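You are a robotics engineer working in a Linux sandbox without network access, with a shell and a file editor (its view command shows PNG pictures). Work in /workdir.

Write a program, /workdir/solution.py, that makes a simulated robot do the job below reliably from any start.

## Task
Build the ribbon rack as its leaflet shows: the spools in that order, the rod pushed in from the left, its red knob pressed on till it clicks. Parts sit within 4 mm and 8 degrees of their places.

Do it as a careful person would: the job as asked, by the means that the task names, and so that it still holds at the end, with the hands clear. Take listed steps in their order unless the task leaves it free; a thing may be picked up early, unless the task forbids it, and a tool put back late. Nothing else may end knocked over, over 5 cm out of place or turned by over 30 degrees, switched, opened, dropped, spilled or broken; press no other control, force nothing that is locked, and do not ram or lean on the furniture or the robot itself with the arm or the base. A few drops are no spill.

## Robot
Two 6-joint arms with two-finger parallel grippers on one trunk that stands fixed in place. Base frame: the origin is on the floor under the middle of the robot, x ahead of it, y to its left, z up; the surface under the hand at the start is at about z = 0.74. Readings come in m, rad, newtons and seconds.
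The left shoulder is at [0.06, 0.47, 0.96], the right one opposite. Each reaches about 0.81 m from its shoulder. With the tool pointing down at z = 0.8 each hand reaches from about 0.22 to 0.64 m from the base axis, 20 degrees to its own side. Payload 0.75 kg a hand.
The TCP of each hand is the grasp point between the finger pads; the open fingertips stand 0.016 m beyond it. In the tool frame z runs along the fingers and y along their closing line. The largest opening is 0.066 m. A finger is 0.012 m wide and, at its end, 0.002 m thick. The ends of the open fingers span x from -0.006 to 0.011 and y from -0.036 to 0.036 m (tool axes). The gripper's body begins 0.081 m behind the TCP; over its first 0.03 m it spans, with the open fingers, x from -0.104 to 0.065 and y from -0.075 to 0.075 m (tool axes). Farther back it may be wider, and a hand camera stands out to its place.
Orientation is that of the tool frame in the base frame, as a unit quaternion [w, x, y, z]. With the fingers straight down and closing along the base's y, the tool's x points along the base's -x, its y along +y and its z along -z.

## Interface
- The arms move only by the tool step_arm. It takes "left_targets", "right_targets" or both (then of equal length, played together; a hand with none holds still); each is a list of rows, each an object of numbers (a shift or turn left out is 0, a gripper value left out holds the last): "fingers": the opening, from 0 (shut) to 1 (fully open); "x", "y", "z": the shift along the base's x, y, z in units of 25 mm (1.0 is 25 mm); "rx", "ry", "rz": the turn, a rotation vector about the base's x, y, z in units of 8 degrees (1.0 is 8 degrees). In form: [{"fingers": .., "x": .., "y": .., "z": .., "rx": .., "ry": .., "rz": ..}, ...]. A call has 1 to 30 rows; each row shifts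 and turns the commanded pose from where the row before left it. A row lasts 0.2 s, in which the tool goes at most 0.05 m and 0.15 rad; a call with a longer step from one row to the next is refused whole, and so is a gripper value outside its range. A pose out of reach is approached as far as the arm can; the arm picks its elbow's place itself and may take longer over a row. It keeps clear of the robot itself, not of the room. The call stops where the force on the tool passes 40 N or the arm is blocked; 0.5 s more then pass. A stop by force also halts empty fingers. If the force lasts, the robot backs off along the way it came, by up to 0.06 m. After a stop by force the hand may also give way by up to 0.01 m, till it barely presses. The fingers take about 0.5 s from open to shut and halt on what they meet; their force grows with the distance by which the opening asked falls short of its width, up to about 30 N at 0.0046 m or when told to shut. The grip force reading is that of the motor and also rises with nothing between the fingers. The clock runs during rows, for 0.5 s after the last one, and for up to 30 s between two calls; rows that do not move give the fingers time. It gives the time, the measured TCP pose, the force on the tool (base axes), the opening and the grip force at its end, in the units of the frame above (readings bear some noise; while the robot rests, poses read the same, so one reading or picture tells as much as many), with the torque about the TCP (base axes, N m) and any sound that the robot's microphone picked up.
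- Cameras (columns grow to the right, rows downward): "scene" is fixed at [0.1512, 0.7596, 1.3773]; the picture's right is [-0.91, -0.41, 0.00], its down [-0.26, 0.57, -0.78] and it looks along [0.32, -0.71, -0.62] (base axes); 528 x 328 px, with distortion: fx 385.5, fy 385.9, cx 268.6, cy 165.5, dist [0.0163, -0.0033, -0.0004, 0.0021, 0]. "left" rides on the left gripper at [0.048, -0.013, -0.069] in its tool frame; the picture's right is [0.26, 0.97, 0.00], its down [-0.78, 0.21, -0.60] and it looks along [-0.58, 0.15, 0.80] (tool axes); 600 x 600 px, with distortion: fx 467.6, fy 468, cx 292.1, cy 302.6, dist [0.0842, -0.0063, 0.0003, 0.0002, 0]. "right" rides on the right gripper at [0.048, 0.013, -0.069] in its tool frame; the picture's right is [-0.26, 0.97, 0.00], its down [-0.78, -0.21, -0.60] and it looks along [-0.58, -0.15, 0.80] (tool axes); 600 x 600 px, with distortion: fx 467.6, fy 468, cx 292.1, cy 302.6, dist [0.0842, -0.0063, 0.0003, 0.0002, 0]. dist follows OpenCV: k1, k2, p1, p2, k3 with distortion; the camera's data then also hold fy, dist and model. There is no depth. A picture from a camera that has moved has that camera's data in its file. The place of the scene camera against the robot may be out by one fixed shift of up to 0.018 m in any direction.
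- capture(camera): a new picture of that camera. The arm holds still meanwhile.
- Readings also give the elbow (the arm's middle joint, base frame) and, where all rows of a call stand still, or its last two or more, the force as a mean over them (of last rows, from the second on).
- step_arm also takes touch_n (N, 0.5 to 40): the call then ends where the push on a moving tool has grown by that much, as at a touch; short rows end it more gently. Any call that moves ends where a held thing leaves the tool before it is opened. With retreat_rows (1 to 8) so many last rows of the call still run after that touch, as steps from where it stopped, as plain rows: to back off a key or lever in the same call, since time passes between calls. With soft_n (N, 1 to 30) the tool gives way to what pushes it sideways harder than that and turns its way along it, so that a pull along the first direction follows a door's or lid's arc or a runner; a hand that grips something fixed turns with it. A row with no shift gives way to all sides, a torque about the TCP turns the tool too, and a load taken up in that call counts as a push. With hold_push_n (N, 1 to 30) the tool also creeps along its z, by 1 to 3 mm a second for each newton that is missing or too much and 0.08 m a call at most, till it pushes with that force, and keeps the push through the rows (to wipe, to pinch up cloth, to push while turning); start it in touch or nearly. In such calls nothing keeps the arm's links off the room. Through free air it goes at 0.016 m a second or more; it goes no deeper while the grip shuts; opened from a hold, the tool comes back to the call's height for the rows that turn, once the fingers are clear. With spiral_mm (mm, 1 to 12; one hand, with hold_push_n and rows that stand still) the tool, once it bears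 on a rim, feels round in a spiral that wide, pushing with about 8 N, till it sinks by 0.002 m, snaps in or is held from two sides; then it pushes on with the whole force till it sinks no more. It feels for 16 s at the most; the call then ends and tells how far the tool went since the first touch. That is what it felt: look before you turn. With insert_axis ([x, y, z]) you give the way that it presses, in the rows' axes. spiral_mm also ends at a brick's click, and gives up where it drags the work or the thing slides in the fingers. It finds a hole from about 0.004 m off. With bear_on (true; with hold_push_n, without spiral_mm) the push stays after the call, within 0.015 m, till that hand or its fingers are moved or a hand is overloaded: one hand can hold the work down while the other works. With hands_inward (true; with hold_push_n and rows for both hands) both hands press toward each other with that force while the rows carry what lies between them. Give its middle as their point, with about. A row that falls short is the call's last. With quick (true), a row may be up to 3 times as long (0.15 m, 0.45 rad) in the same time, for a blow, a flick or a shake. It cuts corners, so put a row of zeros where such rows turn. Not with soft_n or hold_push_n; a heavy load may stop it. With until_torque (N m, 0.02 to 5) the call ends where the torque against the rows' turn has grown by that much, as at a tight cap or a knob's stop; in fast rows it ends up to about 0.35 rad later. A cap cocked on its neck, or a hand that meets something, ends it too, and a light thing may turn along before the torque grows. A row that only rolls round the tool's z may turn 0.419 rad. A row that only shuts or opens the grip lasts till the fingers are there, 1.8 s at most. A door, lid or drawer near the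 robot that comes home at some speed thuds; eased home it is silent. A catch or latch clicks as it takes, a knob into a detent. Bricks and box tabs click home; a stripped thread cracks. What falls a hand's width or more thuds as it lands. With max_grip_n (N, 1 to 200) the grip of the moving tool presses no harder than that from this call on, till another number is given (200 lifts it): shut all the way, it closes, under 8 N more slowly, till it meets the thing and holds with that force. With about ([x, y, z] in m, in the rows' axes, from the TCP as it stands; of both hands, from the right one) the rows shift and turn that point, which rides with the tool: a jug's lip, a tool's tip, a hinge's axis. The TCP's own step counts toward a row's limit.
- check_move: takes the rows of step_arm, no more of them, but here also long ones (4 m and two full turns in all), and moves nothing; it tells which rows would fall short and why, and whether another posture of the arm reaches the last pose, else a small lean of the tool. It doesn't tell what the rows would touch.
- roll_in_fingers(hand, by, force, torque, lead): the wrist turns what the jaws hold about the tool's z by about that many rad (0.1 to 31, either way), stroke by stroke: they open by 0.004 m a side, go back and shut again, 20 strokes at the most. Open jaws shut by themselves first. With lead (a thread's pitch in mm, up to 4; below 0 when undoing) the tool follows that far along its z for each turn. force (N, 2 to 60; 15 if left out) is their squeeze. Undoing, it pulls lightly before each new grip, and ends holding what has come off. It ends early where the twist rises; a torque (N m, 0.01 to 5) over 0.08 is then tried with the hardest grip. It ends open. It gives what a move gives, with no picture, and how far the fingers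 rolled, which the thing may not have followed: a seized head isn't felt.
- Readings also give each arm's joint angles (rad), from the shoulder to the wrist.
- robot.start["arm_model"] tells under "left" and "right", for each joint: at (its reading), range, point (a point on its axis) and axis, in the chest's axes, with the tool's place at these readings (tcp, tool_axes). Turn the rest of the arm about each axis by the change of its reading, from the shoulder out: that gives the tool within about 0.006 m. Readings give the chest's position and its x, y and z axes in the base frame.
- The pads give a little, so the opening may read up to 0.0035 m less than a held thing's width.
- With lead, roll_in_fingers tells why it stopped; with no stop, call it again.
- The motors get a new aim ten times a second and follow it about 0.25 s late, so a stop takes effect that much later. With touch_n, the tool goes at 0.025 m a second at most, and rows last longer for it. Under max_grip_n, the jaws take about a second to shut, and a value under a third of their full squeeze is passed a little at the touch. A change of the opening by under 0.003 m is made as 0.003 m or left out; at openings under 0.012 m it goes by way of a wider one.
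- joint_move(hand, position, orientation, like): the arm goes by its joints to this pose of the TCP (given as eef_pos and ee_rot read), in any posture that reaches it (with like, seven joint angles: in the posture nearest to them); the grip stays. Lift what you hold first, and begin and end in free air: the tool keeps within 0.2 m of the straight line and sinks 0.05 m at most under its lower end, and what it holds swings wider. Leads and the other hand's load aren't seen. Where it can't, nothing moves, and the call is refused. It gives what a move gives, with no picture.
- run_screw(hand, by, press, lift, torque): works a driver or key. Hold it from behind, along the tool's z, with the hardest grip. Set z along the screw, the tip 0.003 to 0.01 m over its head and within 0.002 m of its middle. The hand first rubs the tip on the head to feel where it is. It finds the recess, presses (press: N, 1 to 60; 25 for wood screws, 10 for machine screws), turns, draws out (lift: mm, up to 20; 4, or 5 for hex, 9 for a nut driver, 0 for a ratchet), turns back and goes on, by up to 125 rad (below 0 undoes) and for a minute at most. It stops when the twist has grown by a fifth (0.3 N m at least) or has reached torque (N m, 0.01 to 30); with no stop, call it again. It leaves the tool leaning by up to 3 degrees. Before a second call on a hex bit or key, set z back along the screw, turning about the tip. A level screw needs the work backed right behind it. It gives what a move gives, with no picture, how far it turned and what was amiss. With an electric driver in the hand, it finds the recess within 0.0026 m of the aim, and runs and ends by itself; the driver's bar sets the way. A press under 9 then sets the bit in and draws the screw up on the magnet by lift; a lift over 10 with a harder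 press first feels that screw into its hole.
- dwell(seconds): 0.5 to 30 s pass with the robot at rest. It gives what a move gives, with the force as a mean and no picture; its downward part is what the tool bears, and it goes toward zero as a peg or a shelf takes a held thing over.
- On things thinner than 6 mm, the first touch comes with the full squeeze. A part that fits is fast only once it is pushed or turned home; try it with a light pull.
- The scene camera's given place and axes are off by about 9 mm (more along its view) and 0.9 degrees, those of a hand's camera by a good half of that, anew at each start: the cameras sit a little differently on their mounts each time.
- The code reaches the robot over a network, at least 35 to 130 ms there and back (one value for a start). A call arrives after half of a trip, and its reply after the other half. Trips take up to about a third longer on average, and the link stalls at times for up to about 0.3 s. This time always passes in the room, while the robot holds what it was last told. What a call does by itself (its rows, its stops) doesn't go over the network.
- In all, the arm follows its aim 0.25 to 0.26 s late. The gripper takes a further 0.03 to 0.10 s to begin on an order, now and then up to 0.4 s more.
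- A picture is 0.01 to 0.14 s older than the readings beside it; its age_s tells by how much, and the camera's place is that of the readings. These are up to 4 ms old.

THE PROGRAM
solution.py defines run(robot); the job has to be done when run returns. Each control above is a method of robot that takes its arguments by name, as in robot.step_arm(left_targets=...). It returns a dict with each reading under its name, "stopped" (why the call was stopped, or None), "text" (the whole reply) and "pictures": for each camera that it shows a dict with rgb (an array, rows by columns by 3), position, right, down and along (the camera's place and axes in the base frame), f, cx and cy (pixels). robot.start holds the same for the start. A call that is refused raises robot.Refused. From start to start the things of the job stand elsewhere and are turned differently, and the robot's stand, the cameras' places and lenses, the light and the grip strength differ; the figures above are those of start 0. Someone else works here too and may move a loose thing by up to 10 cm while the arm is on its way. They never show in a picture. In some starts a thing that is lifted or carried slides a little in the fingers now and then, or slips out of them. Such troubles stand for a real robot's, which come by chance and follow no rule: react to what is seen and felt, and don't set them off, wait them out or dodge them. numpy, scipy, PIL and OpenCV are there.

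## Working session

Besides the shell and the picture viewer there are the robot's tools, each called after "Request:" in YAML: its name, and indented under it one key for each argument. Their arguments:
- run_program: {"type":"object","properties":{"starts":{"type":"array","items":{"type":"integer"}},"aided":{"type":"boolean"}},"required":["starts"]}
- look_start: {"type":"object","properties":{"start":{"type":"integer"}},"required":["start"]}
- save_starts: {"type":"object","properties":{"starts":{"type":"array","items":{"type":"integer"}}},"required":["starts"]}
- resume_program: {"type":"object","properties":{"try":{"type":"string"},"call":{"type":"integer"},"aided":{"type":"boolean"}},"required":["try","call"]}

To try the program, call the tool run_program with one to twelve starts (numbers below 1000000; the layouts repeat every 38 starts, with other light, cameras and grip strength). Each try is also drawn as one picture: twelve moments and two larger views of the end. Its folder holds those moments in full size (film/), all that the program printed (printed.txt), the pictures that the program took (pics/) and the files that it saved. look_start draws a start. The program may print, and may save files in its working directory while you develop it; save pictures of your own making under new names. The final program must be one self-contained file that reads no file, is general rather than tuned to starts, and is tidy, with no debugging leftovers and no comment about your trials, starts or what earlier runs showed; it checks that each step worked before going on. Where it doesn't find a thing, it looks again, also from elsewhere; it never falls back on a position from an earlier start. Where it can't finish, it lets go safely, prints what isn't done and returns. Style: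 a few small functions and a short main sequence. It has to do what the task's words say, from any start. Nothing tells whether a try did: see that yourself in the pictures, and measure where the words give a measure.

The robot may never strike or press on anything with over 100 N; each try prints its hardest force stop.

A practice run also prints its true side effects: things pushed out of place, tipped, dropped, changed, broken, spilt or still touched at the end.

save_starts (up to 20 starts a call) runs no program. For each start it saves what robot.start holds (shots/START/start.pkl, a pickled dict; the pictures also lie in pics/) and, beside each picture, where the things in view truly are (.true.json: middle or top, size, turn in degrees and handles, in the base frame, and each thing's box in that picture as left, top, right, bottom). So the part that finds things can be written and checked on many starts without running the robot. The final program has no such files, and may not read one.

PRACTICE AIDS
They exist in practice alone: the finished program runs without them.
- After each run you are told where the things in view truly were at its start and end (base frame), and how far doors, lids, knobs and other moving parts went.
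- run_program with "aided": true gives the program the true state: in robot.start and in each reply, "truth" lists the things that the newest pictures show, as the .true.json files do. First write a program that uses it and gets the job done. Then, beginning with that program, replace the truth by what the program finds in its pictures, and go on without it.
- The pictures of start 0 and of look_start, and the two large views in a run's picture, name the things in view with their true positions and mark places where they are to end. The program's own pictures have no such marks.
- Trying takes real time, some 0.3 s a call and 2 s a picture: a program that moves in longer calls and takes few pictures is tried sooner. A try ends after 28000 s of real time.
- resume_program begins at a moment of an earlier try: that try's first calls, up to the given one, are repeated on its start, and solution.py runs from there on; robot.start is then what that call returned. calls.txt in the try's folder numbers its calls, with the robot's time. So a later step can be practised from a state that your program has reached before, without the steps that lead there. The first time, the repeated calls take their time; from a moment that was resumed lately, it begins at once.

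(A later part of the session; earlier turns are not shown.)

```bash
cd /workdir; cat src/e_arm.py src/f_bench.py
```

```text
# ---------------------------------------------------------------- arms

UPPER_ARM, FOREARM, HAND, BEND = 0.3059, 0.3, 0.1997, 0.1958
SPAN = 0.595             # the farthest that the wrist is sent from the shoulder
WIDEST = 0.066
CLEAR = TABLE + 0.105    # all things on the table are lower than this


def upright(x, y, z, yaw=0, tilt=0):
    """A tool pose with the fingers down; a tilt swings their tips away from the camera."""
    return pose(np.stack(np.broadcast_arrays(x, y, z), -1)) @ turn('z', yaw) @ turn('y', 180 - np.asarray(tilt))


def camera_pose(picture):
    axes = Rotation.from_matrix(np.c_[picture['right'], picture['down'], picture['along']])
    return pose(np.array(picture['position']), axes.as_matrix())


def eased(rows):
    """Shares of the way after each row, starting and ending gently."""
    count = int(np.ceil(rows + min(3, 3 * np.sqrt(rows))))
    middles = np.arange(max(1, count)) + 0.5
    speeds = np.minimum(1, np.minimum(middles, middles[::-1]) / 3)
    return np.cumsum(speeds) / speeds.sum()


class Arm(Frame):
    """The true pose of a hand. Its unknowns are the errors of the joint readings."""

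    def __init__(self, robot, belief, side):
        super().__init__(belief)
        self.robot, self.side, self.sign = robot, side, 1 if side == 'left' else -1
        self.shoulder = np.array([0.06, 0.47 * self.sign, 0.96])
        self.errors, self.sense, self.load, self.parked = np.zeros(6), np.zeros(6), None, False
        self.angles = self.inverse(self.reading(robot.start))
        self.aim, self.opening = self.angles + self.lag(self.angles), robot.start[side + '_opening']
        self.mount = inv(self.forward(self.angles)[0]) @ camera_pose(robot.start['pictures'][side])
        self.camera = Frame(belief, self, self.mount)
        self.loosen(np.diag(np.array([1.5, 1.5, 1.5, 3, 2.5, 2]) * DEG) ** 2)
        self.camera.loosen(doubt(self.mount, self.mount, 5, 0.5))

    def forward(self, angles):
        """The tool's pose at these joint angles, and its slopes in the tool's axes."""
        waist = spin('z', angles[0])
        forearm = waist @ spin('y', angles[1] + angles[2])
        rolled = forearm @ spin('z', angles[3])
        tool = rolled @ spin('y', angles[4]) @ spin('z', angles[5])
        elbow = self.shoulder + UPPER_ARM * (waist @ spin('y', angles[1] + BEND))[:, 2]
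        wrist = elbow + FOREARM * forearm[:, 2]
        tip = wrist + HAND * tool[:, 2]
        axes = np.array([waist[:, 2], waist[:, 1], waist[:, 1], forearm[:, 2], rolled[:, 1], tool[:, 2]])
        levers = tip - [self.shoulder, self.shoulder, elbow, wrist, wrist, wrist]
        return pose(tip, tool), np.c_[np.cross(axes, levers) @ tool, axes @ tool].T

    def wrist(self, T):
        return T[..., :3, 3] - HAND * T[..., :3, 2] - self.shoulder

    def inverse(self, T, span=UPPER_ARM + FOREARM):
        x, y, z = np.moveaxis(self.wrist(T), -1, 0)
        square = np.minimum(x * x + y * y + z * z, span ** 2)
        elbow = np.arccos(np.clip((square - UPPER_ARM ** 2 - FOREARM ** 2) / (2 * UPPER_ARM * FOREARM), -1, 1))
        waist = np.arctan2(y, x)
        upper = np.arctan2(np.hypot(x, y), z) - np.arctan2(FOREARM * np.sin(elbow), UPPER_ARM + FOREARM * np.cos(elbow))
        R = spin('y', -upper - elbow) @ spin('z', -waist) @ T[..., :3, :3]
        return np.stack([waist, upper - BEND, elbow + BEND, np.arctan2(R[..., 1, 2], R[..., 0, 2]),
                         np.arccos(np.clip(R[..., 2, 2], -1, 1)), np.arctan2(R[..., 2, 1], -R[..., 2, 0])], -1)

    def strain(self, T):
        """How awkward tool poses are for this arm; infinite where it cannot take them."""
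        angles, span = np.abs(self.inverse(T) - self.errors), norm(self.wrist(T), axis=-1)
        able = ((span < 0.59) & (span > 0.16) & (angles[..., 3] < 2) & (angles[..., 5] < 2.9)
                & (angles[..., 4] > 0.3) & (angles[..., 4] < 2.1))
        return np.where(able, (np.maximum(0, span - 0.56) / 0.025) ** 2 + (angles[..., 5] / 2.9) ** 6
                        + (np.maximum(0, 0.6 - angles[..., 4]) / 0.25) ** 2, np.inf)

    @property
    def pose(self):
        return self.forward(self.angles + self.errors)[0]

    def slopes(self):
        return self.forward(self.angles + self.errors)[1] @ super().slopes()

    def correct(self, step):
        self.errors += step

    def reading(self, reply):
        rotation = Rotation.from_quat(np.roll(reply[self.side + '_ee_rot'], -1)).as_matrix()
        return pose(np.array(reply[self.side + '_eef_pos']), rotation)

    def note(self, T):
        """Takes in a reading of the tool's pose. The joints' errors drift as the arm moves."""
        angles = self.inverse(T)
        self.loosen(np.eye(6) * 4e-6 * norm(angles - self.angles))
        self.angles = angles

    def look(self):
        picture = self.robot.capture(camera=self.side)['pictures'][self.side]
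        self.note(camera_pose(picture) @ inv(self.mount))
        return View(picture)

    def lag(self, angles):
        """How far the joints stay behind their aim, by sag and by friction against their last movement."""
        lever = norm(self.wrist(self.forward(angles)[0])[:2])
        return (np.array([0, -46 * lever, -7, 0, 0, 0]) + self.sense * (3.6, 22 * lever, 4, 2, 1.5, 4.7)) / 1000

    def rows(self, path):
        """The rows that lead the joints through a list of angles, allowing for their lag."""
        rows, turned = [], self.angles.copy()
        for angles in path:
            moves = abs(angles - turned) > 0.0015
            self.sense[moves], turned[moves] = np.sign(angles - turned)[moves], angles[moves]
            before, self.aim = self.forward(self.aim)[0], angles + self.lag(angles)
            after = self.forward(self.aim)[0]
            rotation = Rotation.from_matrix(after[:3, :3] @ before[:3, :3].T).as_rotvec()
            steps = np.r_[(after - before)[:3, 3] / 0.025, rotation / (8 * DEG)]
            rows.append(dict(zip(('x', 'y', 'z', 'rx', 'ry', 'rz'), steps.tolist())))
        return rows

    def send(self, rows, touching=False, opening=None):
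        """Plays rows. In touch the joints trail their aim by more than the lag, so the aim is kept."""
        if opening is not None:
            rows[0]['fingers'] = min(1.0, float(opening / WIDEST))
        for first in range(0, len(rows), 30):
            reply = self.robot.step_arm(**{self.side + '_targets': rows[first:first + 30]})
            self.note(self.reading(reply))
            self.opening = reply[self.side + '_opening']
            if reply['stopped'] or not touching and first + 30 >= len(rows):
                self.aim = self.angles + self.lag(self.angles)
            if reply['stopped']:
                raise Trouble(f'the {self.side} arm stopped: {reply["stopped"]}')
        return reply

    def line(self, T, speed):
        """Joint angles along a straight way to T, at a speed in mm a row."""
        start, step = self.pose, between(self.pose, T)
        shares = eased(max(norm(step[:3]) / (speed * MM), norm(step[3:]) / 0.08))
        return self.inverse(start @ twist(shares[:, None] * step), SPAN) - self.errors

    def curve(self, start, T):
        """Joint angles along the joints' direct way from some angles to T."""
        change = self.inverse(T, SPAN) - self.errors - start
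        poses = [self.forward(start + share * change)[0] for share in np.linspace(0, 1, 11)]
        rows = 10 * max(max(norm(step[:3]) / 0.034, norm(step[3:]) / 0.115) for step in map(between, poses, poses[1:]))
        return start + eased(rows)[:, None] * change

    def glide(self, T, speed=15, touching=False, opening=None):
        return self.send(self.rows(self.line(T, speed)), touching, opening)

    def settle(self, T, speed=12):
        """Goes straight to T and corrects what the joints' friction leaves over."""
        self.glide(T, speed)
        for _ in range(3):
            error = between(self.pose, T)
            if norm(error[:3]) < 0.8 * MM and norm(error[3:]) < 0.3 * DEG:
                break
            self.glide(T, speed)

    def raised(self, T):
        """T, lifted so that the hand and its load clear all things on the table."""
        points = carry(self.load.local, self.load.kind.shape.corners) if self.load else np.zeros((0, 3))
        lowest = carry(T, np.r_[points, [(0, 0, 0.02)]])[:, 2].min()
        return shift(z=max(0, CLEAR - lowest) / MM) @ T

    def travel(self, T, opening=None):
        """Goes up, across and down to T."""
        path, above = list(self.line(self.raised(self.pose), 25)), self.raised(T)
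        path += list(self.curve(path[-1], above))
        path += list(self.curve(path[-1], T))
        self.parked = False
        self.send(self.rows(path), opening=opening)

    def park(self):
        if not self.parked:
            self.travel(upright(0.31, 0.46 * self.sign, 0.99))
            self.parked = True

    def grip(self, opening):
        self.send([{}], True, opening)


# ---------------------------------------------------------------- the parts on the table

# Where to look for a missing part: distance ahead, distance to either side of the base, and heading.
SWEEP = [(0.28, 0.05, 90), (0.42, 0.22, 0), (0.27, 0.25, 90), (0.57, 0.12, 0), (0.42, 0.04, 0), (0.42, 0.36, 0),
         (0.56, 0.28, 45)]


class Part(Frame):
    def __init__(self, belief, name, kind, colour, place=None):
        super().__init__(belief)
        self.name, self.kind, self.colour, self.place = name, kind, colour, place
        self.holder, self.handled = None, False

    def loosen(self, spread):
        """A round part's roll about its own axis is left as it is."""
        keep = np.array([1, 1, 1, 1, self.kind.keeps != (0, 1, 0) and self.kind.keeps != (0, 2, 0), 1])
        super().loosen(spread * keep * keep[:, None])

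    def middle(self):
        corners = self.kind.shape.corners
        return carry(self.pose, (corners.min(0) + corners.max(0))[None] / 2)[0]

    def nested(self):
        return self.kind.nest is not None and not self.handled

    def rests(self):
        return [shift(z=4) @ self.kind.rests[0]] if self.nested() else self.kind.rests[:None if self.handled else 1]

    def suppose(self, T, mm, degrees):
        """Takes it that the part rests at T, give or take a slide and a turn."""
        height, tilt = (1.5, 2.5) if self.nested() else (0.4, 0.3)
        self.reset(None, T, doubt(T, pose(T[:3, 3]), (mm, mm, height), (tilt, tilt, degrees)))
        if self.nested():
            self.holder = T

    def forget(self):
        self.parent = self.local = None
        if self.nested():
            self.holder = None


def levelled(T, rest):
    """The pose nearest to T that rests on the table in a given way."""
    R = T[:3, :3] @ rest[:3, :3].T
    return pose(T[:3, 3] * (1, 1, 0), spin('z', np.arctan2(R[1, 0] - R[0, 1], R[0, 0] + R[1, 1]))) @ rest


def heading_of(direction):
    return np.arctan2(direction[1], direction[0]) / DEG


def overlap(part, T, other, U):
    return other.kind.shape.holds(carry(inv(U) @ T, part.kind.shape.points), 8 * MM).mean() > 0.3


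class Bench:
    """Both arms, the base and the parts, and the looking that keeps their poses up to date."""

    def __init__(self, robot):
        self.robot, self.belief = robot, Belief(5 + len(STEPS))
        self.left, self.right = self.arms = [Arm(robot, self.belief, side) for side in ('left', 'right')]
        self.base = Part(self.belief, 'base', BASE, 'blue')
        self.parts = [Part(self.belief, *step) for step in STEPS]
        self.bare = np.zeros(GRID.shape[:2], bool)

    def known(self, but=None):
        return [part for part in [self.base] + self.parts if part.local is not None and part is not but]

    def obstacles(self, but=None):
        holders = [(part.kind.nest, part.holder) for part in self.parts if part.holder is not None]
        return [(part.kind.shape, part.pose) for part in self.known(but)] + holders

    def fit(self, arm, view, shape, colour, guess, slopes, spread=0, screens=()):
        """Fits a shape that is expected at a pose in the camera's frame; also gives the filter's update."""
        prior = slopes @ self.belief.spread @ slopes.T + spread + doubt(guess, guess, 0.2, 0.15)
        fit = Fit(view, shape, colour, guess, prior, [(other, inv(arm.camera.pose) @ T) for other, T in screens])
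        step = between(guess, fit.pose)
        if step @ inv(prior) @ step > 60:
            fit.match = 0
        return fit, lambda: self.belief.update(slopes, prior, step, fit.spread)

    def fit_fingers(self, arm, view):
        fit, update = self.fit(arm, view, finger_shape(arm.opening, -34), 'black', *arm.seen_by(arm.camera))
        if fit.match > 0.3:
            update()

    def fit_part(self, arm, view, part):
        screens = self.obstacles(part) + [(finger_shape(arm.opening), arm.pose)]
        return self.fit(arm, view, part.kind.shape, part.colour, *part.seen_by(arm.camera), screens=screens)

    def observe(self, arm, view, part, least=0.55):
        """Refines a part's pose from a view. Gives the fit, with a match of 0 if the view doesn't bear it out."""
        fit, update = self.fit_part(arm, view, part)
        if fit.match < least or fit.share < 0.12:
            fit.match = 0
            return fit
        update()
        if part.nested():
            part.holder = part.pose
        return fit

    def discover(self, arm, view, parts):
        """Looks for parts anywhere in a view. Where several guesses fit one patch, the best has it."""
        guesses, claimed = [], [(part, part.pose) for part in self.known() if part not in parts]
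        for part in parts:
            for rest in part.rests():
                for T in candidates(view, arm.camera.pose, part.kind, part.colour, rest):
                    part.suppose(T, 40, 30)
                    fit = self.fit_part(arm, view, part)[0]
                    if fit.match > 0.6 and fit.apart > 0.6 and fit.share > 0.3:
                        guesses.append((fit, part, levelled(arm.camera.pose @ fit.pose, rest)))
            part.forget()
        for fit, part, T in sorted(guesses, key=lambda guess: -guess[0].match - guess[0].detail):
            if part.local is None and not any(other.colour == part.colour and overlap(part, T, other, U)
                                              for other, U in claimed):
                claimed.append((part, T))
                part.suppose(T, 40, 10)
                if fit.share < 0.5 or not self.observe(arm, view, part, 0.6).match:
                    part.forget()

    def scan(self, arm, view):
        """Refines what is known, looks for what is not, and notes where the table is bare."""
        for part in self.known():
            fit = self.observe(arm, view, part)
            if not fit.match and fit.share > 0.6 and part.parent is None and part is not self.base:
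                part.forget()
        for group in ([self.base], self.parts):
            self.discover(arm, view, [part for part in group if part.local is None])
        self.note_bare(arm, view)

    def note_bare(self, arm, view):
        self.bare |= view.from_above(view.shows('table'), arm.camera.pose, TABLE) > 0.9

    def use(self, arm):
        """Makes room for an arm to work."""
        for other in self.arms:
            if other is not arm:
                other.park()

    def peer(self, arm, point, distance, heading=0, tilt=-15, either_way=False):
        """A view of a point, from as near to a given heading and tool tilt as the arm allows."""
        yaws, tilts = np.meshgrid(np.arange(-135, 136, 15), np.arange(-20, 31, 5))
        poses = upright(0, 0, 0, yaws, tilts)
        poses[..., :3, 3] = point - carry(poses @ arm.camera.local, np.array([(0, -0.08, 1)]) * distance)[..., 0, :]
        poses[..., 2, 3] = np.maximum(poses[..., 2, 3], CLEAR + 0.02)
        astray = (yaws - heading + 90) % 180 - 90 if either_way else yaws - heading
        cost = arm.strain(poses) + (astray / 25) ** 2 + ((tilts - tilt) / 20) ** 2
        cost[poses[..., 0, 3] < 0.21] = np.inf
        if cost.min() == np.inf:
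            raise Trouble(f'the {arm.side} hand cannot look at {point.round(2)}')
        self.use(arm)
        arm.travel(poses.reshape(-1, 4, 4)[cost.argmin()], WIDEST)
        return arm.look()

    def nearer(self, point):
        """The arm to look at a point with; near the middle, the one that is out already."""
        return max(self.arms, key=lambda arm: point[1] * arm.sign - 0.12 * arm.parked)

    def search(self, wanted, points, distance=0.38):
        """Looks at one point after another till the wanted parts are found."""
        for x, y, heading in points:
            if all(part.local is not None for part in wanted):
                return
            point = np.array([x, y, TABLE])
            arm = self.nearer(point)
            with suppress(Trouble):
                self.scan(arm, self.peer(arm, point, distance, heading, either_way=True))

    def surroundings(self):
        y = 0.05 if self.base.local is None else self.base.pose[1, 3]
        return [(x, y + side * aside, heading) for x, aside, heading in SWEEP for side in (-1, 1)]

    def locate(self, part):
        """Finds a part afresh, in a view that is centred on it."""
        long = part.kind in (BAR, ROD)
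        distance = 0.19 + np.ptp(part.kind.shape.corners, axis=0).max() / 2
        for attempt in range(4):
            self.search([part], self.surroundings())
            if part.local is None:
                break
            point, arm = part.middle(), self.nearer(part.middle())
            heading = heading_of(part.pose[:, 1]) if long else -20 * arm.sign
            view = self.peer(arm, point, distance, heading + (0, 0, 40, -40)[attempt], either_way=True)
            part.forget()
            self.scan(arm, view)
            if part.local is None:
                self.search([part], [(*point[:2], 0), (*point[:2], 90)])
            elif norm(part.middle() - point) < 0.025 and (part.kind is not KNOB or self.orient_knob(arm, part)):
                return
        raise Trouble(f'the {part.name} was not found')

    def orient_knob(self, arm, knob):
        """Looks at an end of the knob to tell which one has the hole."""
        view = self.peer(arm, knob.middle(), 0.2, heading_of(knob.pose[:, 1]), tilt=10, either_way=True)
        knob.forget()
        self.discover(arm, view, [knob])
        if knob.local is None:
            return False
        T = inv(arm.camera.pose) @ knob.pose
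        facing = unit(inv(T)[:3, 3])[1]
        middle, rim = (sample(view.log[..., 0], view.pixels(carry(T, np.array(ring) * MM))).mean()
                       for ring in (lathe([(10 * np.sign(facing), radius)], 12) for radius in (1.5, 7.8)))
        if (middle < rim - 0.2) != (facing > 0):
            knob.suppose(knob.pose @ turn('z', 180), 3, 5)
        return abs(facing) > 0.35

    def survey(self):
        """Calibrates both arms on their own fingers and on the base, and looks round."""
        for arm in self.arms:
            view = View(self.robot.start['pictures'][arm.side])
            self.fit_fingers(arm, view)
            self.scan(arm, view)
        self.search([self.base], [(0.45, y, 0) for y in (0.05, -0.1, 0.2, -0.25)])
        self.locate(self.base)
        for arm in sorted(self.arms, key=lambda arm: arm.parked):
            middle = self.base.middle()
            for offset, distance, heading in [((0, 0), 0.26, -70), ((-0.03, 0.22), 0.36, 0), ((-0.16, 0.08), 0.38, -75)]:
                with suppress(Trouble):
                    point = middle + (offset[0], offset[1] * arm.sign, 0)
                    self.scan(arm, self.peer(arm, point, distance, heading * arm.sign))
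```

```bash
cd /workdir; cat src/g_plan.py src/h_act.py; echo ------; cat tmp/main_a.py; echo ------; cat tmp/main_r.py; echo -----; cat tmp/main_k.py; echo ------; cat tmp/dev.py
```

```text
# ---------------------------------------------------------------- choosing arm, grip and where to set down

PLAY = 8 * MM            # how much wider than a part the fingers open round it
FINGERS = np.r_[finger_shape(0).corners, finger_shape(0).points[::9]]
BODY = MM * np.array(box(np.linspace(-104, 65, 5), np.linspace(-75, 75, 5), [-81]) + box((-104, 65), (-75, 75), [-111])
                     + box((30, 72), (-35, 0, 35), [-55]))


def cells(points):
    index = np.clip(np.rint((points[..., :2] - GRID[0, 0]) / CELL).astype(int), 0, np.array(GRID.shape[:2]) - 1)
    return index[..., 0], index[..., 1]


def widened(image, mm):
    return cv2.dilate(np.float32(image), cv2.getStructuringElement(cv2.MORPH_ELLIPSE, (2 * round(mm * MM / CELL) + 1,) * 2))


class Relief:
    """The heights of all that a hand must keep off while it handles a part."""

    def __init__(self, bench, part):
        self.known = self.heights(bench.obstacles(part))
        explained = widened(np.maximum(self.known, self.heights([(part.kind.shape, part.pose)])) > TABLE + MM, 35)
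        strange = widened(-widened(bench.bare + explained > 0, 3), 6) == 0
        self.known[GRID[..., 0] < 0.181] = 0.85    # the robot's own platform
        self.wary = np.maximum(widened(self.known, 5), strange * (TABLE + 0.085))
        self.free = widened((self.known > TABLE + MM) | (widened(bench.bare, 3) == 0), 15) == 0

    @staticmethod
    def heights(things):
        heights = np.full(GRID.shape[:2], TABLE, np.float32)
        for corners in sorted((carry(T, solid) for shape, T in things for solid in shape.solids), key=lambda c: c[:, 2].max()):
            paint(heights, [(corners[:, :2] - GRID[0, 0])[:, ::-1] / CELL], corners[:, 2].max())
        return heights

    def effort(self, arm, kind, places, allowed=True):
        """The cost of each of a kind's grips on a part at each of some places; infinite if it cannot be taken."""
        cost = np.full((len(places), len(kind.grips)), np.inf)
        usable = np.flatnonzero(allowed & ((places[0] @ kind.grips)[:, 2, 2] < -np.cos(52 * DEG)))
        T = places[:, None] @ kind.grips[usable]
        tilt, lean = np.arcsin(-T[..., 2, 0]) / DEG, np.arcsin(T[..., 2, 1]) / DEG
        value = arm.strain(T) + ((tilt - kind.tilt) / 25) ** 2 + (lean / 15) ** 2
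        able = np.nonzero(np.isfinite(value))
        apart = (kind.widths[usable][able[1], None, None] + PLAY) / 2 * np.sign(FINGERS) * (0, 1, 0)
        points = np.concatenate([carry(T[able], FINGERS + apart), carry(T[able], BODY)], 1)
        touches, nears = ((points[..., 2] < heights[cells(points)]).any(1) for heights in (self.known, self.wary))
        value[able] += np.where(touches, np.inf, 2.0 * nears)
        cost[:, usable] = value
        return cost

    def spots(self, kind):
        """Poses between the arms in which a part can be set down."""
        x, y, yaw = np.mgrid[250:480:30, -160:260:30, 0:360:15].reshape(3, -1)
        poses = pose(np.c_[x, y, 0 * x] * MM) @ turn('z', yaw) @ kind.rests[0]
        return poses[self.free[cells(carry(poses, kind.shape.points[::8]))].all(1)]


class Leg:
    """One arm's carrying of a part: to a spot on the table, or into the rack if there is no spot."""

    def __init__(self, cost, bench, part, arm, take, leave, spot=None):
        self.cost, self.base, self.part, self.arm, self.take, self.spot = cost, bench.base, part, arm, take, spot
        self.twin = part.kind.grips[leave] @ inv(part.kind.grips[take])

    def target(self):
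        """The part's pose at the end, in whichever of its like-looking turns suits the grip."""
        return (self.base.pose @ self.part.place if self.spot is None else self.spot) @ self.twin


def plan(bench, part):
    """The next leg of the easiest way to get a part into the rack."""
    kind, relief, goal = part.kind, Relief(bench, part), bench.base.pose @ part.place
    take, fit, legs = {}, {}, []
    for arm in bench.arms:
        take[arm] = relief.effort(arm, kind, part.pose[None])[0]
        fit[arm] = relief.effort(arm, kind, goal[None], kind.final & (kind is not KNOB or arm is bench.right))[0]
        fit[arm] += arm.strain(goal @ pose(kind.entry) @ kind.grips) / 2
        costs = take[arm][:, None] + kind.unlike + fit[arm]
        legs.append(Leg(costs.min(), bench, part, arm, *np.unravel_index(costs.argmin(), costs.shape)))
    spots = relief.spots(kind) if min(leg.cost for leg in legs) > 4 else []
    if len(spots):
        onward = np.inf
        for arm in bench.arms:
            finish = (kind.unlike + fit[arm]).min(1)
            onward = np.minimum(onward, (relief.effort(arm, kind, spots, np.isfinite(finish)) + finish).min(1))
        for arm in bench.arms:
            fetch = take[arm][:, None] + kind.unlike
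            costs = fetch.min(0) + relief.effort(arm, kind, spots, np.isfinite(fetch.min(0))) + onward[:, None] + 3
            spot, leave = np.unravel_index(costs.argmin(), costs.shape)
            legs.append(Leg(costs.min(), bench, part, arm, fetch[:, leave].argmin(), leave, spots[spot]))
    leg = min(legs, key=lambda leg: leg.cost)
    if leg.cost == np.inf:
        raise Trouble(f'no hand can get at the {part.name}')
    return leg


# ---------------------------------------------------------------- handling

def sight(bench, arm, part, mm=3, degrees=3):
    """Takes a picture to check and refine where a resting part is."""
    view = arm.look()
    part.loosen(doubt(part.pose, pose(part.pose[:3, 3]), (mm, mm, 0), (0, 0, degrees)))
    if part.parent is None:
        bench.note_bare(arm, view)
    bench.observe(arm, view, bench.base)
    if not bench.observe(arm, view, part).match:
        raise Trouble(f'the {part.name} is not where it was expected')


def grasp(bench, arm, part, index):
    """Closes a hand on a part, guided by two pictures on the way."""
    grip, width = part.kind.grips[index], part.kind.widths[index]
    bench.use(arm)
    arm.travel(part.pose @ grip @ shift(z=-75), WIDEST)
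    sight(bench, arm, part, 5, 5)
    arm.glide(part.pose @ grip @ shift(z=-28), opening=width + PLAY)
    sight(bench, arm, part, 1, 1)
    arm.settle(part.pose @ grip @ shift(z=-22))
    arm.settle(part.pose @ grip, speed=6)
    part.attach(arm)
    arm.load = part
    arm.grip(0)
    print('   gripped', arm.opening)
    if not -0.004 < arm.opening - width < 0.002:
        raise Trouble(f'the {part.name} was not gripped')
    part.loosen(doubt(part.local, PAD, (0.5, 2, 0.7), (2, 1, 2)))
    part.tie(arm, inv(grip), doubt(part.local, PAD, (20, 0.3, 20), (1.5, 20, 1)))
    part.handled = True


def sight_load(bench, arm, part):
    """Takes a picture to check how a part sits in the hand, and where the rack is."""
    view = arm.look()
    part.loosen(doubt(part.local, PAD, (1.5, 0.1, 1.5), (0.3, 3, 0.3)))
    for other in bench.known(part):
        if other is bench.base or other.parent is bench.base:
            bench.observe(arm, view, other)
    return bench.observe(arm, view, part).match


def holding(arm, T):
    """The tool's pose that brings its load to T."""
    return T @ inv(arm.load.local)


def release(bench, arm, parent, local, mm=1.5, degrees=2):
    """Lets go of the load, which should then lie at a pose in a parent frame, and backs off."""
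    part, arm.load = arm.load, None
    arm.glide(arm.pose)
    arm.grip(arm.opening + PLAY)
    if parent is None:
        part.suppose(local, mm, degrees)
    else:
        part.reset(parent, local, doubt(local, local, mm, degrees))
    arm.glide(arm.pose @ shift(z=-20), speed=6)
    arm.glide(arm.pose @ shift(z=-55), opening=WIDEST)


def put(bench, arm, part, leg):
    """Lowers the load into its place in the rack, or onto the table."""
    rise = 6 if leg.spot is not None else part.kind.entry[2] / MM
    arm.travel(holding(arm, shift(z=rise + 45) @ leg.target()))
    sight_load(bench, arm, part)
    arm.settle(holding(arm, shift(z=rise) @ leg.target()))
    sight_load(bench, arm, part)
    arm.settle(holding(arm, shift(z=rise) @ leg.target()))
    arm.glide(holding(arm, shift(z=-2) @ leg.target()), speed=4, touching=True)
    print('   down', (between(leg.target(), part.pose) * ([1e3] * 3 + [57.3] * 3)).round(1))
    if leg.spot is None:
        release(bench, arm, bench.base, part.place)
    else:
        release(bench, arm, None, leg.spot, 3, 3)
    sight(bench, arm, part, 1, 1)


def carry_out(bench, leg):
    arm, part = leg.arm, leg.part
    grasp(bench, arm, part, leg.take)
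    arm.glide(shift(z=30) @ arm.pose, speed=8)
    put(bench, arm, part, leg)
------


def run(robot):
    bench = Bench(robot)
    bench.survey()
    print('missing', [p.name for p in bench.parts if p.local is None])
    for part in bench.parts[:7]:
        bench.locate(part)
        for _ in range(3):
            leg = plan(bench, part)
            print('   leg', part.name, leg.arm.side, round(leg.cost, 1), leg.spot is not None)
            carry_out(bench, leg)
            if leg.spot is None:
                print(part.name, (between(part.place, part.local) * ([1e3] * 3 + [57.3] * 3)).round(1))
                break
------


def thread(bench, arm, rod, leg):
    """Pushes the rod through plates and spools, in steps that are each checked in a picture."""
    def at(out):
        return holding(arm, leg.target() @ shift(y=out))
    arm.travel(shift(z=12) @ at(215))
    sight_load(bench, arm, rod)
    arm.settle(at(203))
    sight_load(bench, arm, rod)
    arm.settle(at(200))
    print('entry', (between(leg.target(), rod.pose) * ([1e3] * 3 + [57.3] * 3)).round(1))
    for out in (175, 140, 105, 70, 35, 10, -1):
        arm.glide(at(out), speed=6)
        bench.base.loosen(doubt(bench.base.pose, bench.base.pose, (1, 1, 0), (0, 0, 0.5)))
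        sight_load(bench, arm, rod)
        print(out, (between(leg.target(), rod.pose) * ([1e3] * 3 + [57.3] * 3)).round(1), _err(bench.base))
    release(bench, arm, bench.base, rod.place)
    sight(bench, arm, rod, 1, 1)


def run(robot):
    bench = Bench(robot)
    bench.survey()
    rod, knob = bench.parts[7:]
    bench.locate(rod)
    for _ in range(3):
        leg = plan(bench, rod)
        print('leg', leg.arm.side, round(leg.cost, 1), leg.spot is not None)
        if leg.spot is not None:
            carry_out(bench, leg)
            continue
        grasp(bench, leg.arm, rod, leg.take)
        leg.arm.glide(shift(z=30) @ leg.arm.pose, speed=8)
        thread(bench, leg.arm, rod, leg)
        break
    bench.locate(knob)
    for _ in range(3):
        leg = plan(bench, knob)
        print('leg', leg.arm.side, round(leg.cost, 1), leg.spot is not None)
        if leg.spot is None:
            break
        carry_out(bench, leg)
    _dump(bench)

RESUME = '/workdir/runs/012_start4/ck_310.pkl'
-----


def both(bench, moves, **kw):
    targets = {arm.side + '_targets': [dict(zip('xyz', (np.array(m) / 25).tolist()))] for arm, m in zip(bench.arms, moves)}
    reply = bench.robot.step_arm(**targets, **kw)
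    for arm in bench.arms:
        arm.note(arm.reading(reply))
    return reply


def run(robot):
    bench = Bench(robot)
    bench.survey()
    rod, knob = bench.parts[7:]
    left, right = bench.arms
    leg = plan(bench, knob)
    grasp(bench, right, knob, leg.take)
    right.glide(shift(z=30) @ right.pose, speed=8)
    index = Relief(bench, rod).effort(left, ROD, rod.pose[None], ROD.final)[0].argmin()
    grasp(bench, left, rod, index)
    right.travel(holding(right, shift(z=8) @ leg.target() @ shift(y=-45)))
    sight_load(bench, right, knob)
    right.settle(holding(right, leg.target() @ shift(y=-19)))
    sight_load(bench, right, knob)
    right.settle(holding(right, leg.target() @ shift(y=-17)))
    right.look()
    _dump(bench)
    q0 = [a.angles.copy() for a in bench.arms]
    p0 = [a.pose for a in bench.arms]
    for k in range(22):
        reply = both(bench, [(0, 0 if k < 4 else -1.5, 0), (0, 2, 0)])
        print(k, *[f'| {a.side[0]} d {((a.pose - p)[:3, 3] * 1e3).round(1)} dq {((a.angles - q) * 1e3).round(0)} F {reply[a.side + "_force"]}' for a, p, q in zip(bench.arms, p0, q0)])
        if k % 4 == 3:
            right.look()
        if 'click' in reply['text'] or reply['stopped']:
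            print(reply['text'])
            break
    right.look()

RESUME = '/workdir/runs/015_start4/ck_391.pkl'
------


# ================================================================ development harness
import pickle, time, os
np.set_printoptions(precision=2, suppress=True, linewidth=220)
_LOG = []
_say = print
_TXT = []


def print(*a):
    _TXT.append(' '.join(map(str, a)))
    if os.environ.get('ECHO') or not _TXT[-1].startswith('   '):
        _say(*a)

_STATE = dict(n=0, clock=0, truth=[], t0=time.time())


class _Robot:
    def __init__(s, r):
        s.r, s.start, s.Refused = r, r.start, r.Refused
        _LOG.append(('start', {}, s.strip(r.start)))

    def strip(s, reply):
        out = {k: v for k, v in reply.items() if k != 'pictures'}
        out['pictures'] = {c: {**p, 'rgb': cv2.imencode('.png', p['rgb'])[1]} for c, p in reply.get('pictures', {}).items() if c != 'scene'}
        return out

    def __getattr__(s, name):
        def call(**kw):
            reply = getattr(s.r, name)(**kw)
            _LOG.append((name, kw, s.strip(reply)))
            _STATE['clock'] = reply.get('clock', _STATE['clock'])
            if reply.get('truth') is not None and name == 'capture':
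                _STATE['truth'] = reply['truth']
            if reply.get('stopped') or 'out of reach' in reply['text'] or 'heard' in reply['text'] or 'sound' in reply['text']:
                print('!!', len(_LOG) - 1, name, reply.get('stopped'), [l for l in reply['text'].split('\n') if not l.startswith(('left', 'right', 'chest', 'clock'))])
            return reply
        return call


_CENTRE = {id(BASE): ((0, 0, 22), 'ribbon rack base'), id(PLATE): ((-18.5, 0, -12), 'end plate'), id(BAR): ((0, 0, 0), 'measuring bar'),
           id(SPOOL): ((0, 0, 0), 'ribbon spool'), id(ROD): ((0, -96, 0), 'ribbon rod'), id(KNOB): ((0, 0, 0), 'rod knob')}


def _err(part):
    if part.local is None:
        return ''
    c, name = _CENTRE[id(part.kind)]
    p = carry(part.pose, np.array([c]) * MM)[0]
    ts = [t for t in _STATE['truth'] if t['name'] == name]
    y = part.pose[:3, 1]
    out = 'at %s yaw %.1f' % ((p * 1e3).round(1), np.degrees(np.arctan2(y[1], y[0])))
    if ts:
        t = min(ts, key=lambda t: norm(t['centre'] - p))
        out += ' ERR %s (yaw %s tilt %s)' % (((p - t['centre']) * 1e3).round(1), t['yaw'], t['tilt'])
    return out


def _draw(view):
    if not hasattr(view, 'im'):
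        view.im = np.clip(view.rgb[..., ::-1] * (215 / np.percentile(view.rgb, 97)), 0, 255).astype(np.uint8).copy()
    return view.im


_view_init = View.__init__
_VIEWS = []


def _view(self, picture):
    _view_init(self, picture)
    self.n = len(_LOG) - 1
    self.tag = ''
    _flush()
    _VIEWS.append(self)


def _flush():
    while _VIEWS:
        v = _VIEWS.pop()
        im = _draw(v)[::-1, ::-1].copy()
        cv2.putText(im, f'{v.n} {v.tag}', (4, 18), 0, 0.55, (255, 255, 255), 1)
        cv2.imwrite(f'ov_{_STATE["n"]:03d}.jpg', im, [cv2.IMWRITE_JPEG_QUALITY, 88])
        _STATE['n'] += 1


View.__init__ = _view
_fit_init = Fit.__init__
_LAST = {}


def _fit(self, view, shape, colour, guess, spread, screens=()):
    t = time.time()
    _fit_init(self, view, shape, colour, guess, spread, screens)
    _LAST.update(fit=self, match=self.match, guess=guess, dt=time.time() - t)
    if self.share and (_STATE.get('draw') or colour == 'black'):
        e = Edges(view, shape, self.pose, screens)
        col = (0, 255, 0) if self.match > 0.65 else (0, 255, 255) if self.match > 0.4 else (0, 0, 255)
        for u in e.pixels:
            cv2.circle(_draw(view), tuple(np.round(u * 8).astype(int)), 5, col, -1, cv2.LINE_AA, 3)
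    if colour == 'black':
        print('   fingers match %.2f' % self.match, between(guess, self.pose) * ([1e3] * 3 + [57.3] * 3))


Fit.__init__ = _fit
_observe = Bench.observe


def _obs(self, arm, view, part, *a, **k):
    _STATE['draw'] = 1
    ok = _observe(self, arm, view, part, *a, **k)
    _STATE['draw'] = 0
    f = _LAST['fit']
    if f.share:
        view.tag += f'{part.name.split()[0]}:{_LAST["match"]:.2f} '
        print('   ov%d #%d %s %-16s %s m %.2f d %.2f sh %.2f step %s %s' % (_STATE['n'], view.n, arm.side[0], part.name, 'ok' if ok.match else 'NO', _LAST['match'], f.detail, f.share,
              (between(_LAST['guess'], f.pose) * ([1e3] * 3 + [57.3] * 3)).round(1), _err(part)))
    return ok


Bench.observe = _obs


def _trace(name, show=lambda *a, **k: ''):
    f = globals()[name]

    def g(*a, **k):
        print('   == %s #%d t=%.0f %s' % (name, len(_LOG) - 1, _STATE['clock'], show(*a, **k)))
        return f(*a, **k)
    globals()[name] = g


def _tilt(T):
    return 'tcp %s yaw %.0f tilt %.0f lean %.0f' % ((T[:3, 3] * 1e3).round(0), heading_of(-T[:3, 0]), -np.arcsin(T[2, 0]) / DEG, np.arcsin(T[2, 1]) / DEG)


_trace('grasp', lambda b, arm, part, i, *a: f'{arm.side} {part.name} w {part.kind.widths[i]} ' + _tilt(part.pose @ part.kind.grips[i]))
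_trace('put', lambda b, arm, part, leg: f'{arm.side} {part.name} ' + _tilt(leg.target() @ part.kind.grips[leg.take]))
_settle = Arm.settle


def _set(self, T, *a, **k):
    n = len(_LOG)
    _settle(self, T, *a, **k)
    print('   settle %d calls, left over' % (len(_LOG) - n), (between(self.pose, T) * ([1e3] * 3 + [57.3] * 3)).round(1))


Arm.settle = _set
_run = run


def run(robot):
    try:
        _run(_Robot(robot))
    finally:
        _flush()
        open('log.txt', 'w').write('\n'.join(_TXT) + '\n')
        pickle.dump(_LOG, open('log.pkl', 'wb'))
        print('calls', len(_LOG), 'clock', _STATE['clock'], 'real', round(time.time() - _STATE['t0']), 'cpu', round(time.process_time()))


def _frames(b):
    return [b.left, b.right, b.left.camera, b.right.camera, b.base] + b.parts


def _dump(b):
    fs = _frames(b)
    state = [{k: (('frame', fs.index(v)) if isinstance(v, Frame) else v) for k, v in f.__dict__.items()
              if k not in ('belief', 'robot', 'kind', 'block', 'place')} for f in fs]
    pickle.dump(dict(frames=state, spread=b.belief.spread, bare=b.bare, start=_LOG[0][2], offset=_OFF[0]), open('ck_%03d.pkl' % (len(_LOG) - 1 + _OFF[0]), 'wb'))


def _restore(b):
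    d = pickle.load(open(RESUME, 'rb'))
    fs = _frames(b)
    for f, s in zip(fs, d['frames']):
        f.__dict__.update({k: fs[v[1]] if isinstance(v, tuple) and v[:1] == ('frame',) else v for k, v in s.items()})
    b.belief.spread[:], b.bare = d['spread'], d['bare']


_OFF = [0]
RESUME = globals().get('RESUME')
if RESUME:
    Bench.survey = _restore
    _OFF[0] = int(RESUME[-7:-4])
    _robot_init = _Robot.__init__

    def _ri(s, r):
        st = pickle.load(open(RESUME, 'rb'))['start']
        s.r, s.Refused = r, r.Refused
        s.start = {**st, 'pictures': {c: {**p, 'rgb': cv2.imdecode(p['rgb'], 1)} for c, p in st['pictures'].items()}}
        _LOG.append(('start', {}, st))
    _Robot.__init__ = _ri
_locate = Bench.locate


def _loc(b, part):
    print('   == locate #%d t=%.0f %s' % (len(_LOG) - 1, _STATE['clock'], part.name))
    _dump(b)
    return _locate(b, part)


Bench.locate = _loc
```

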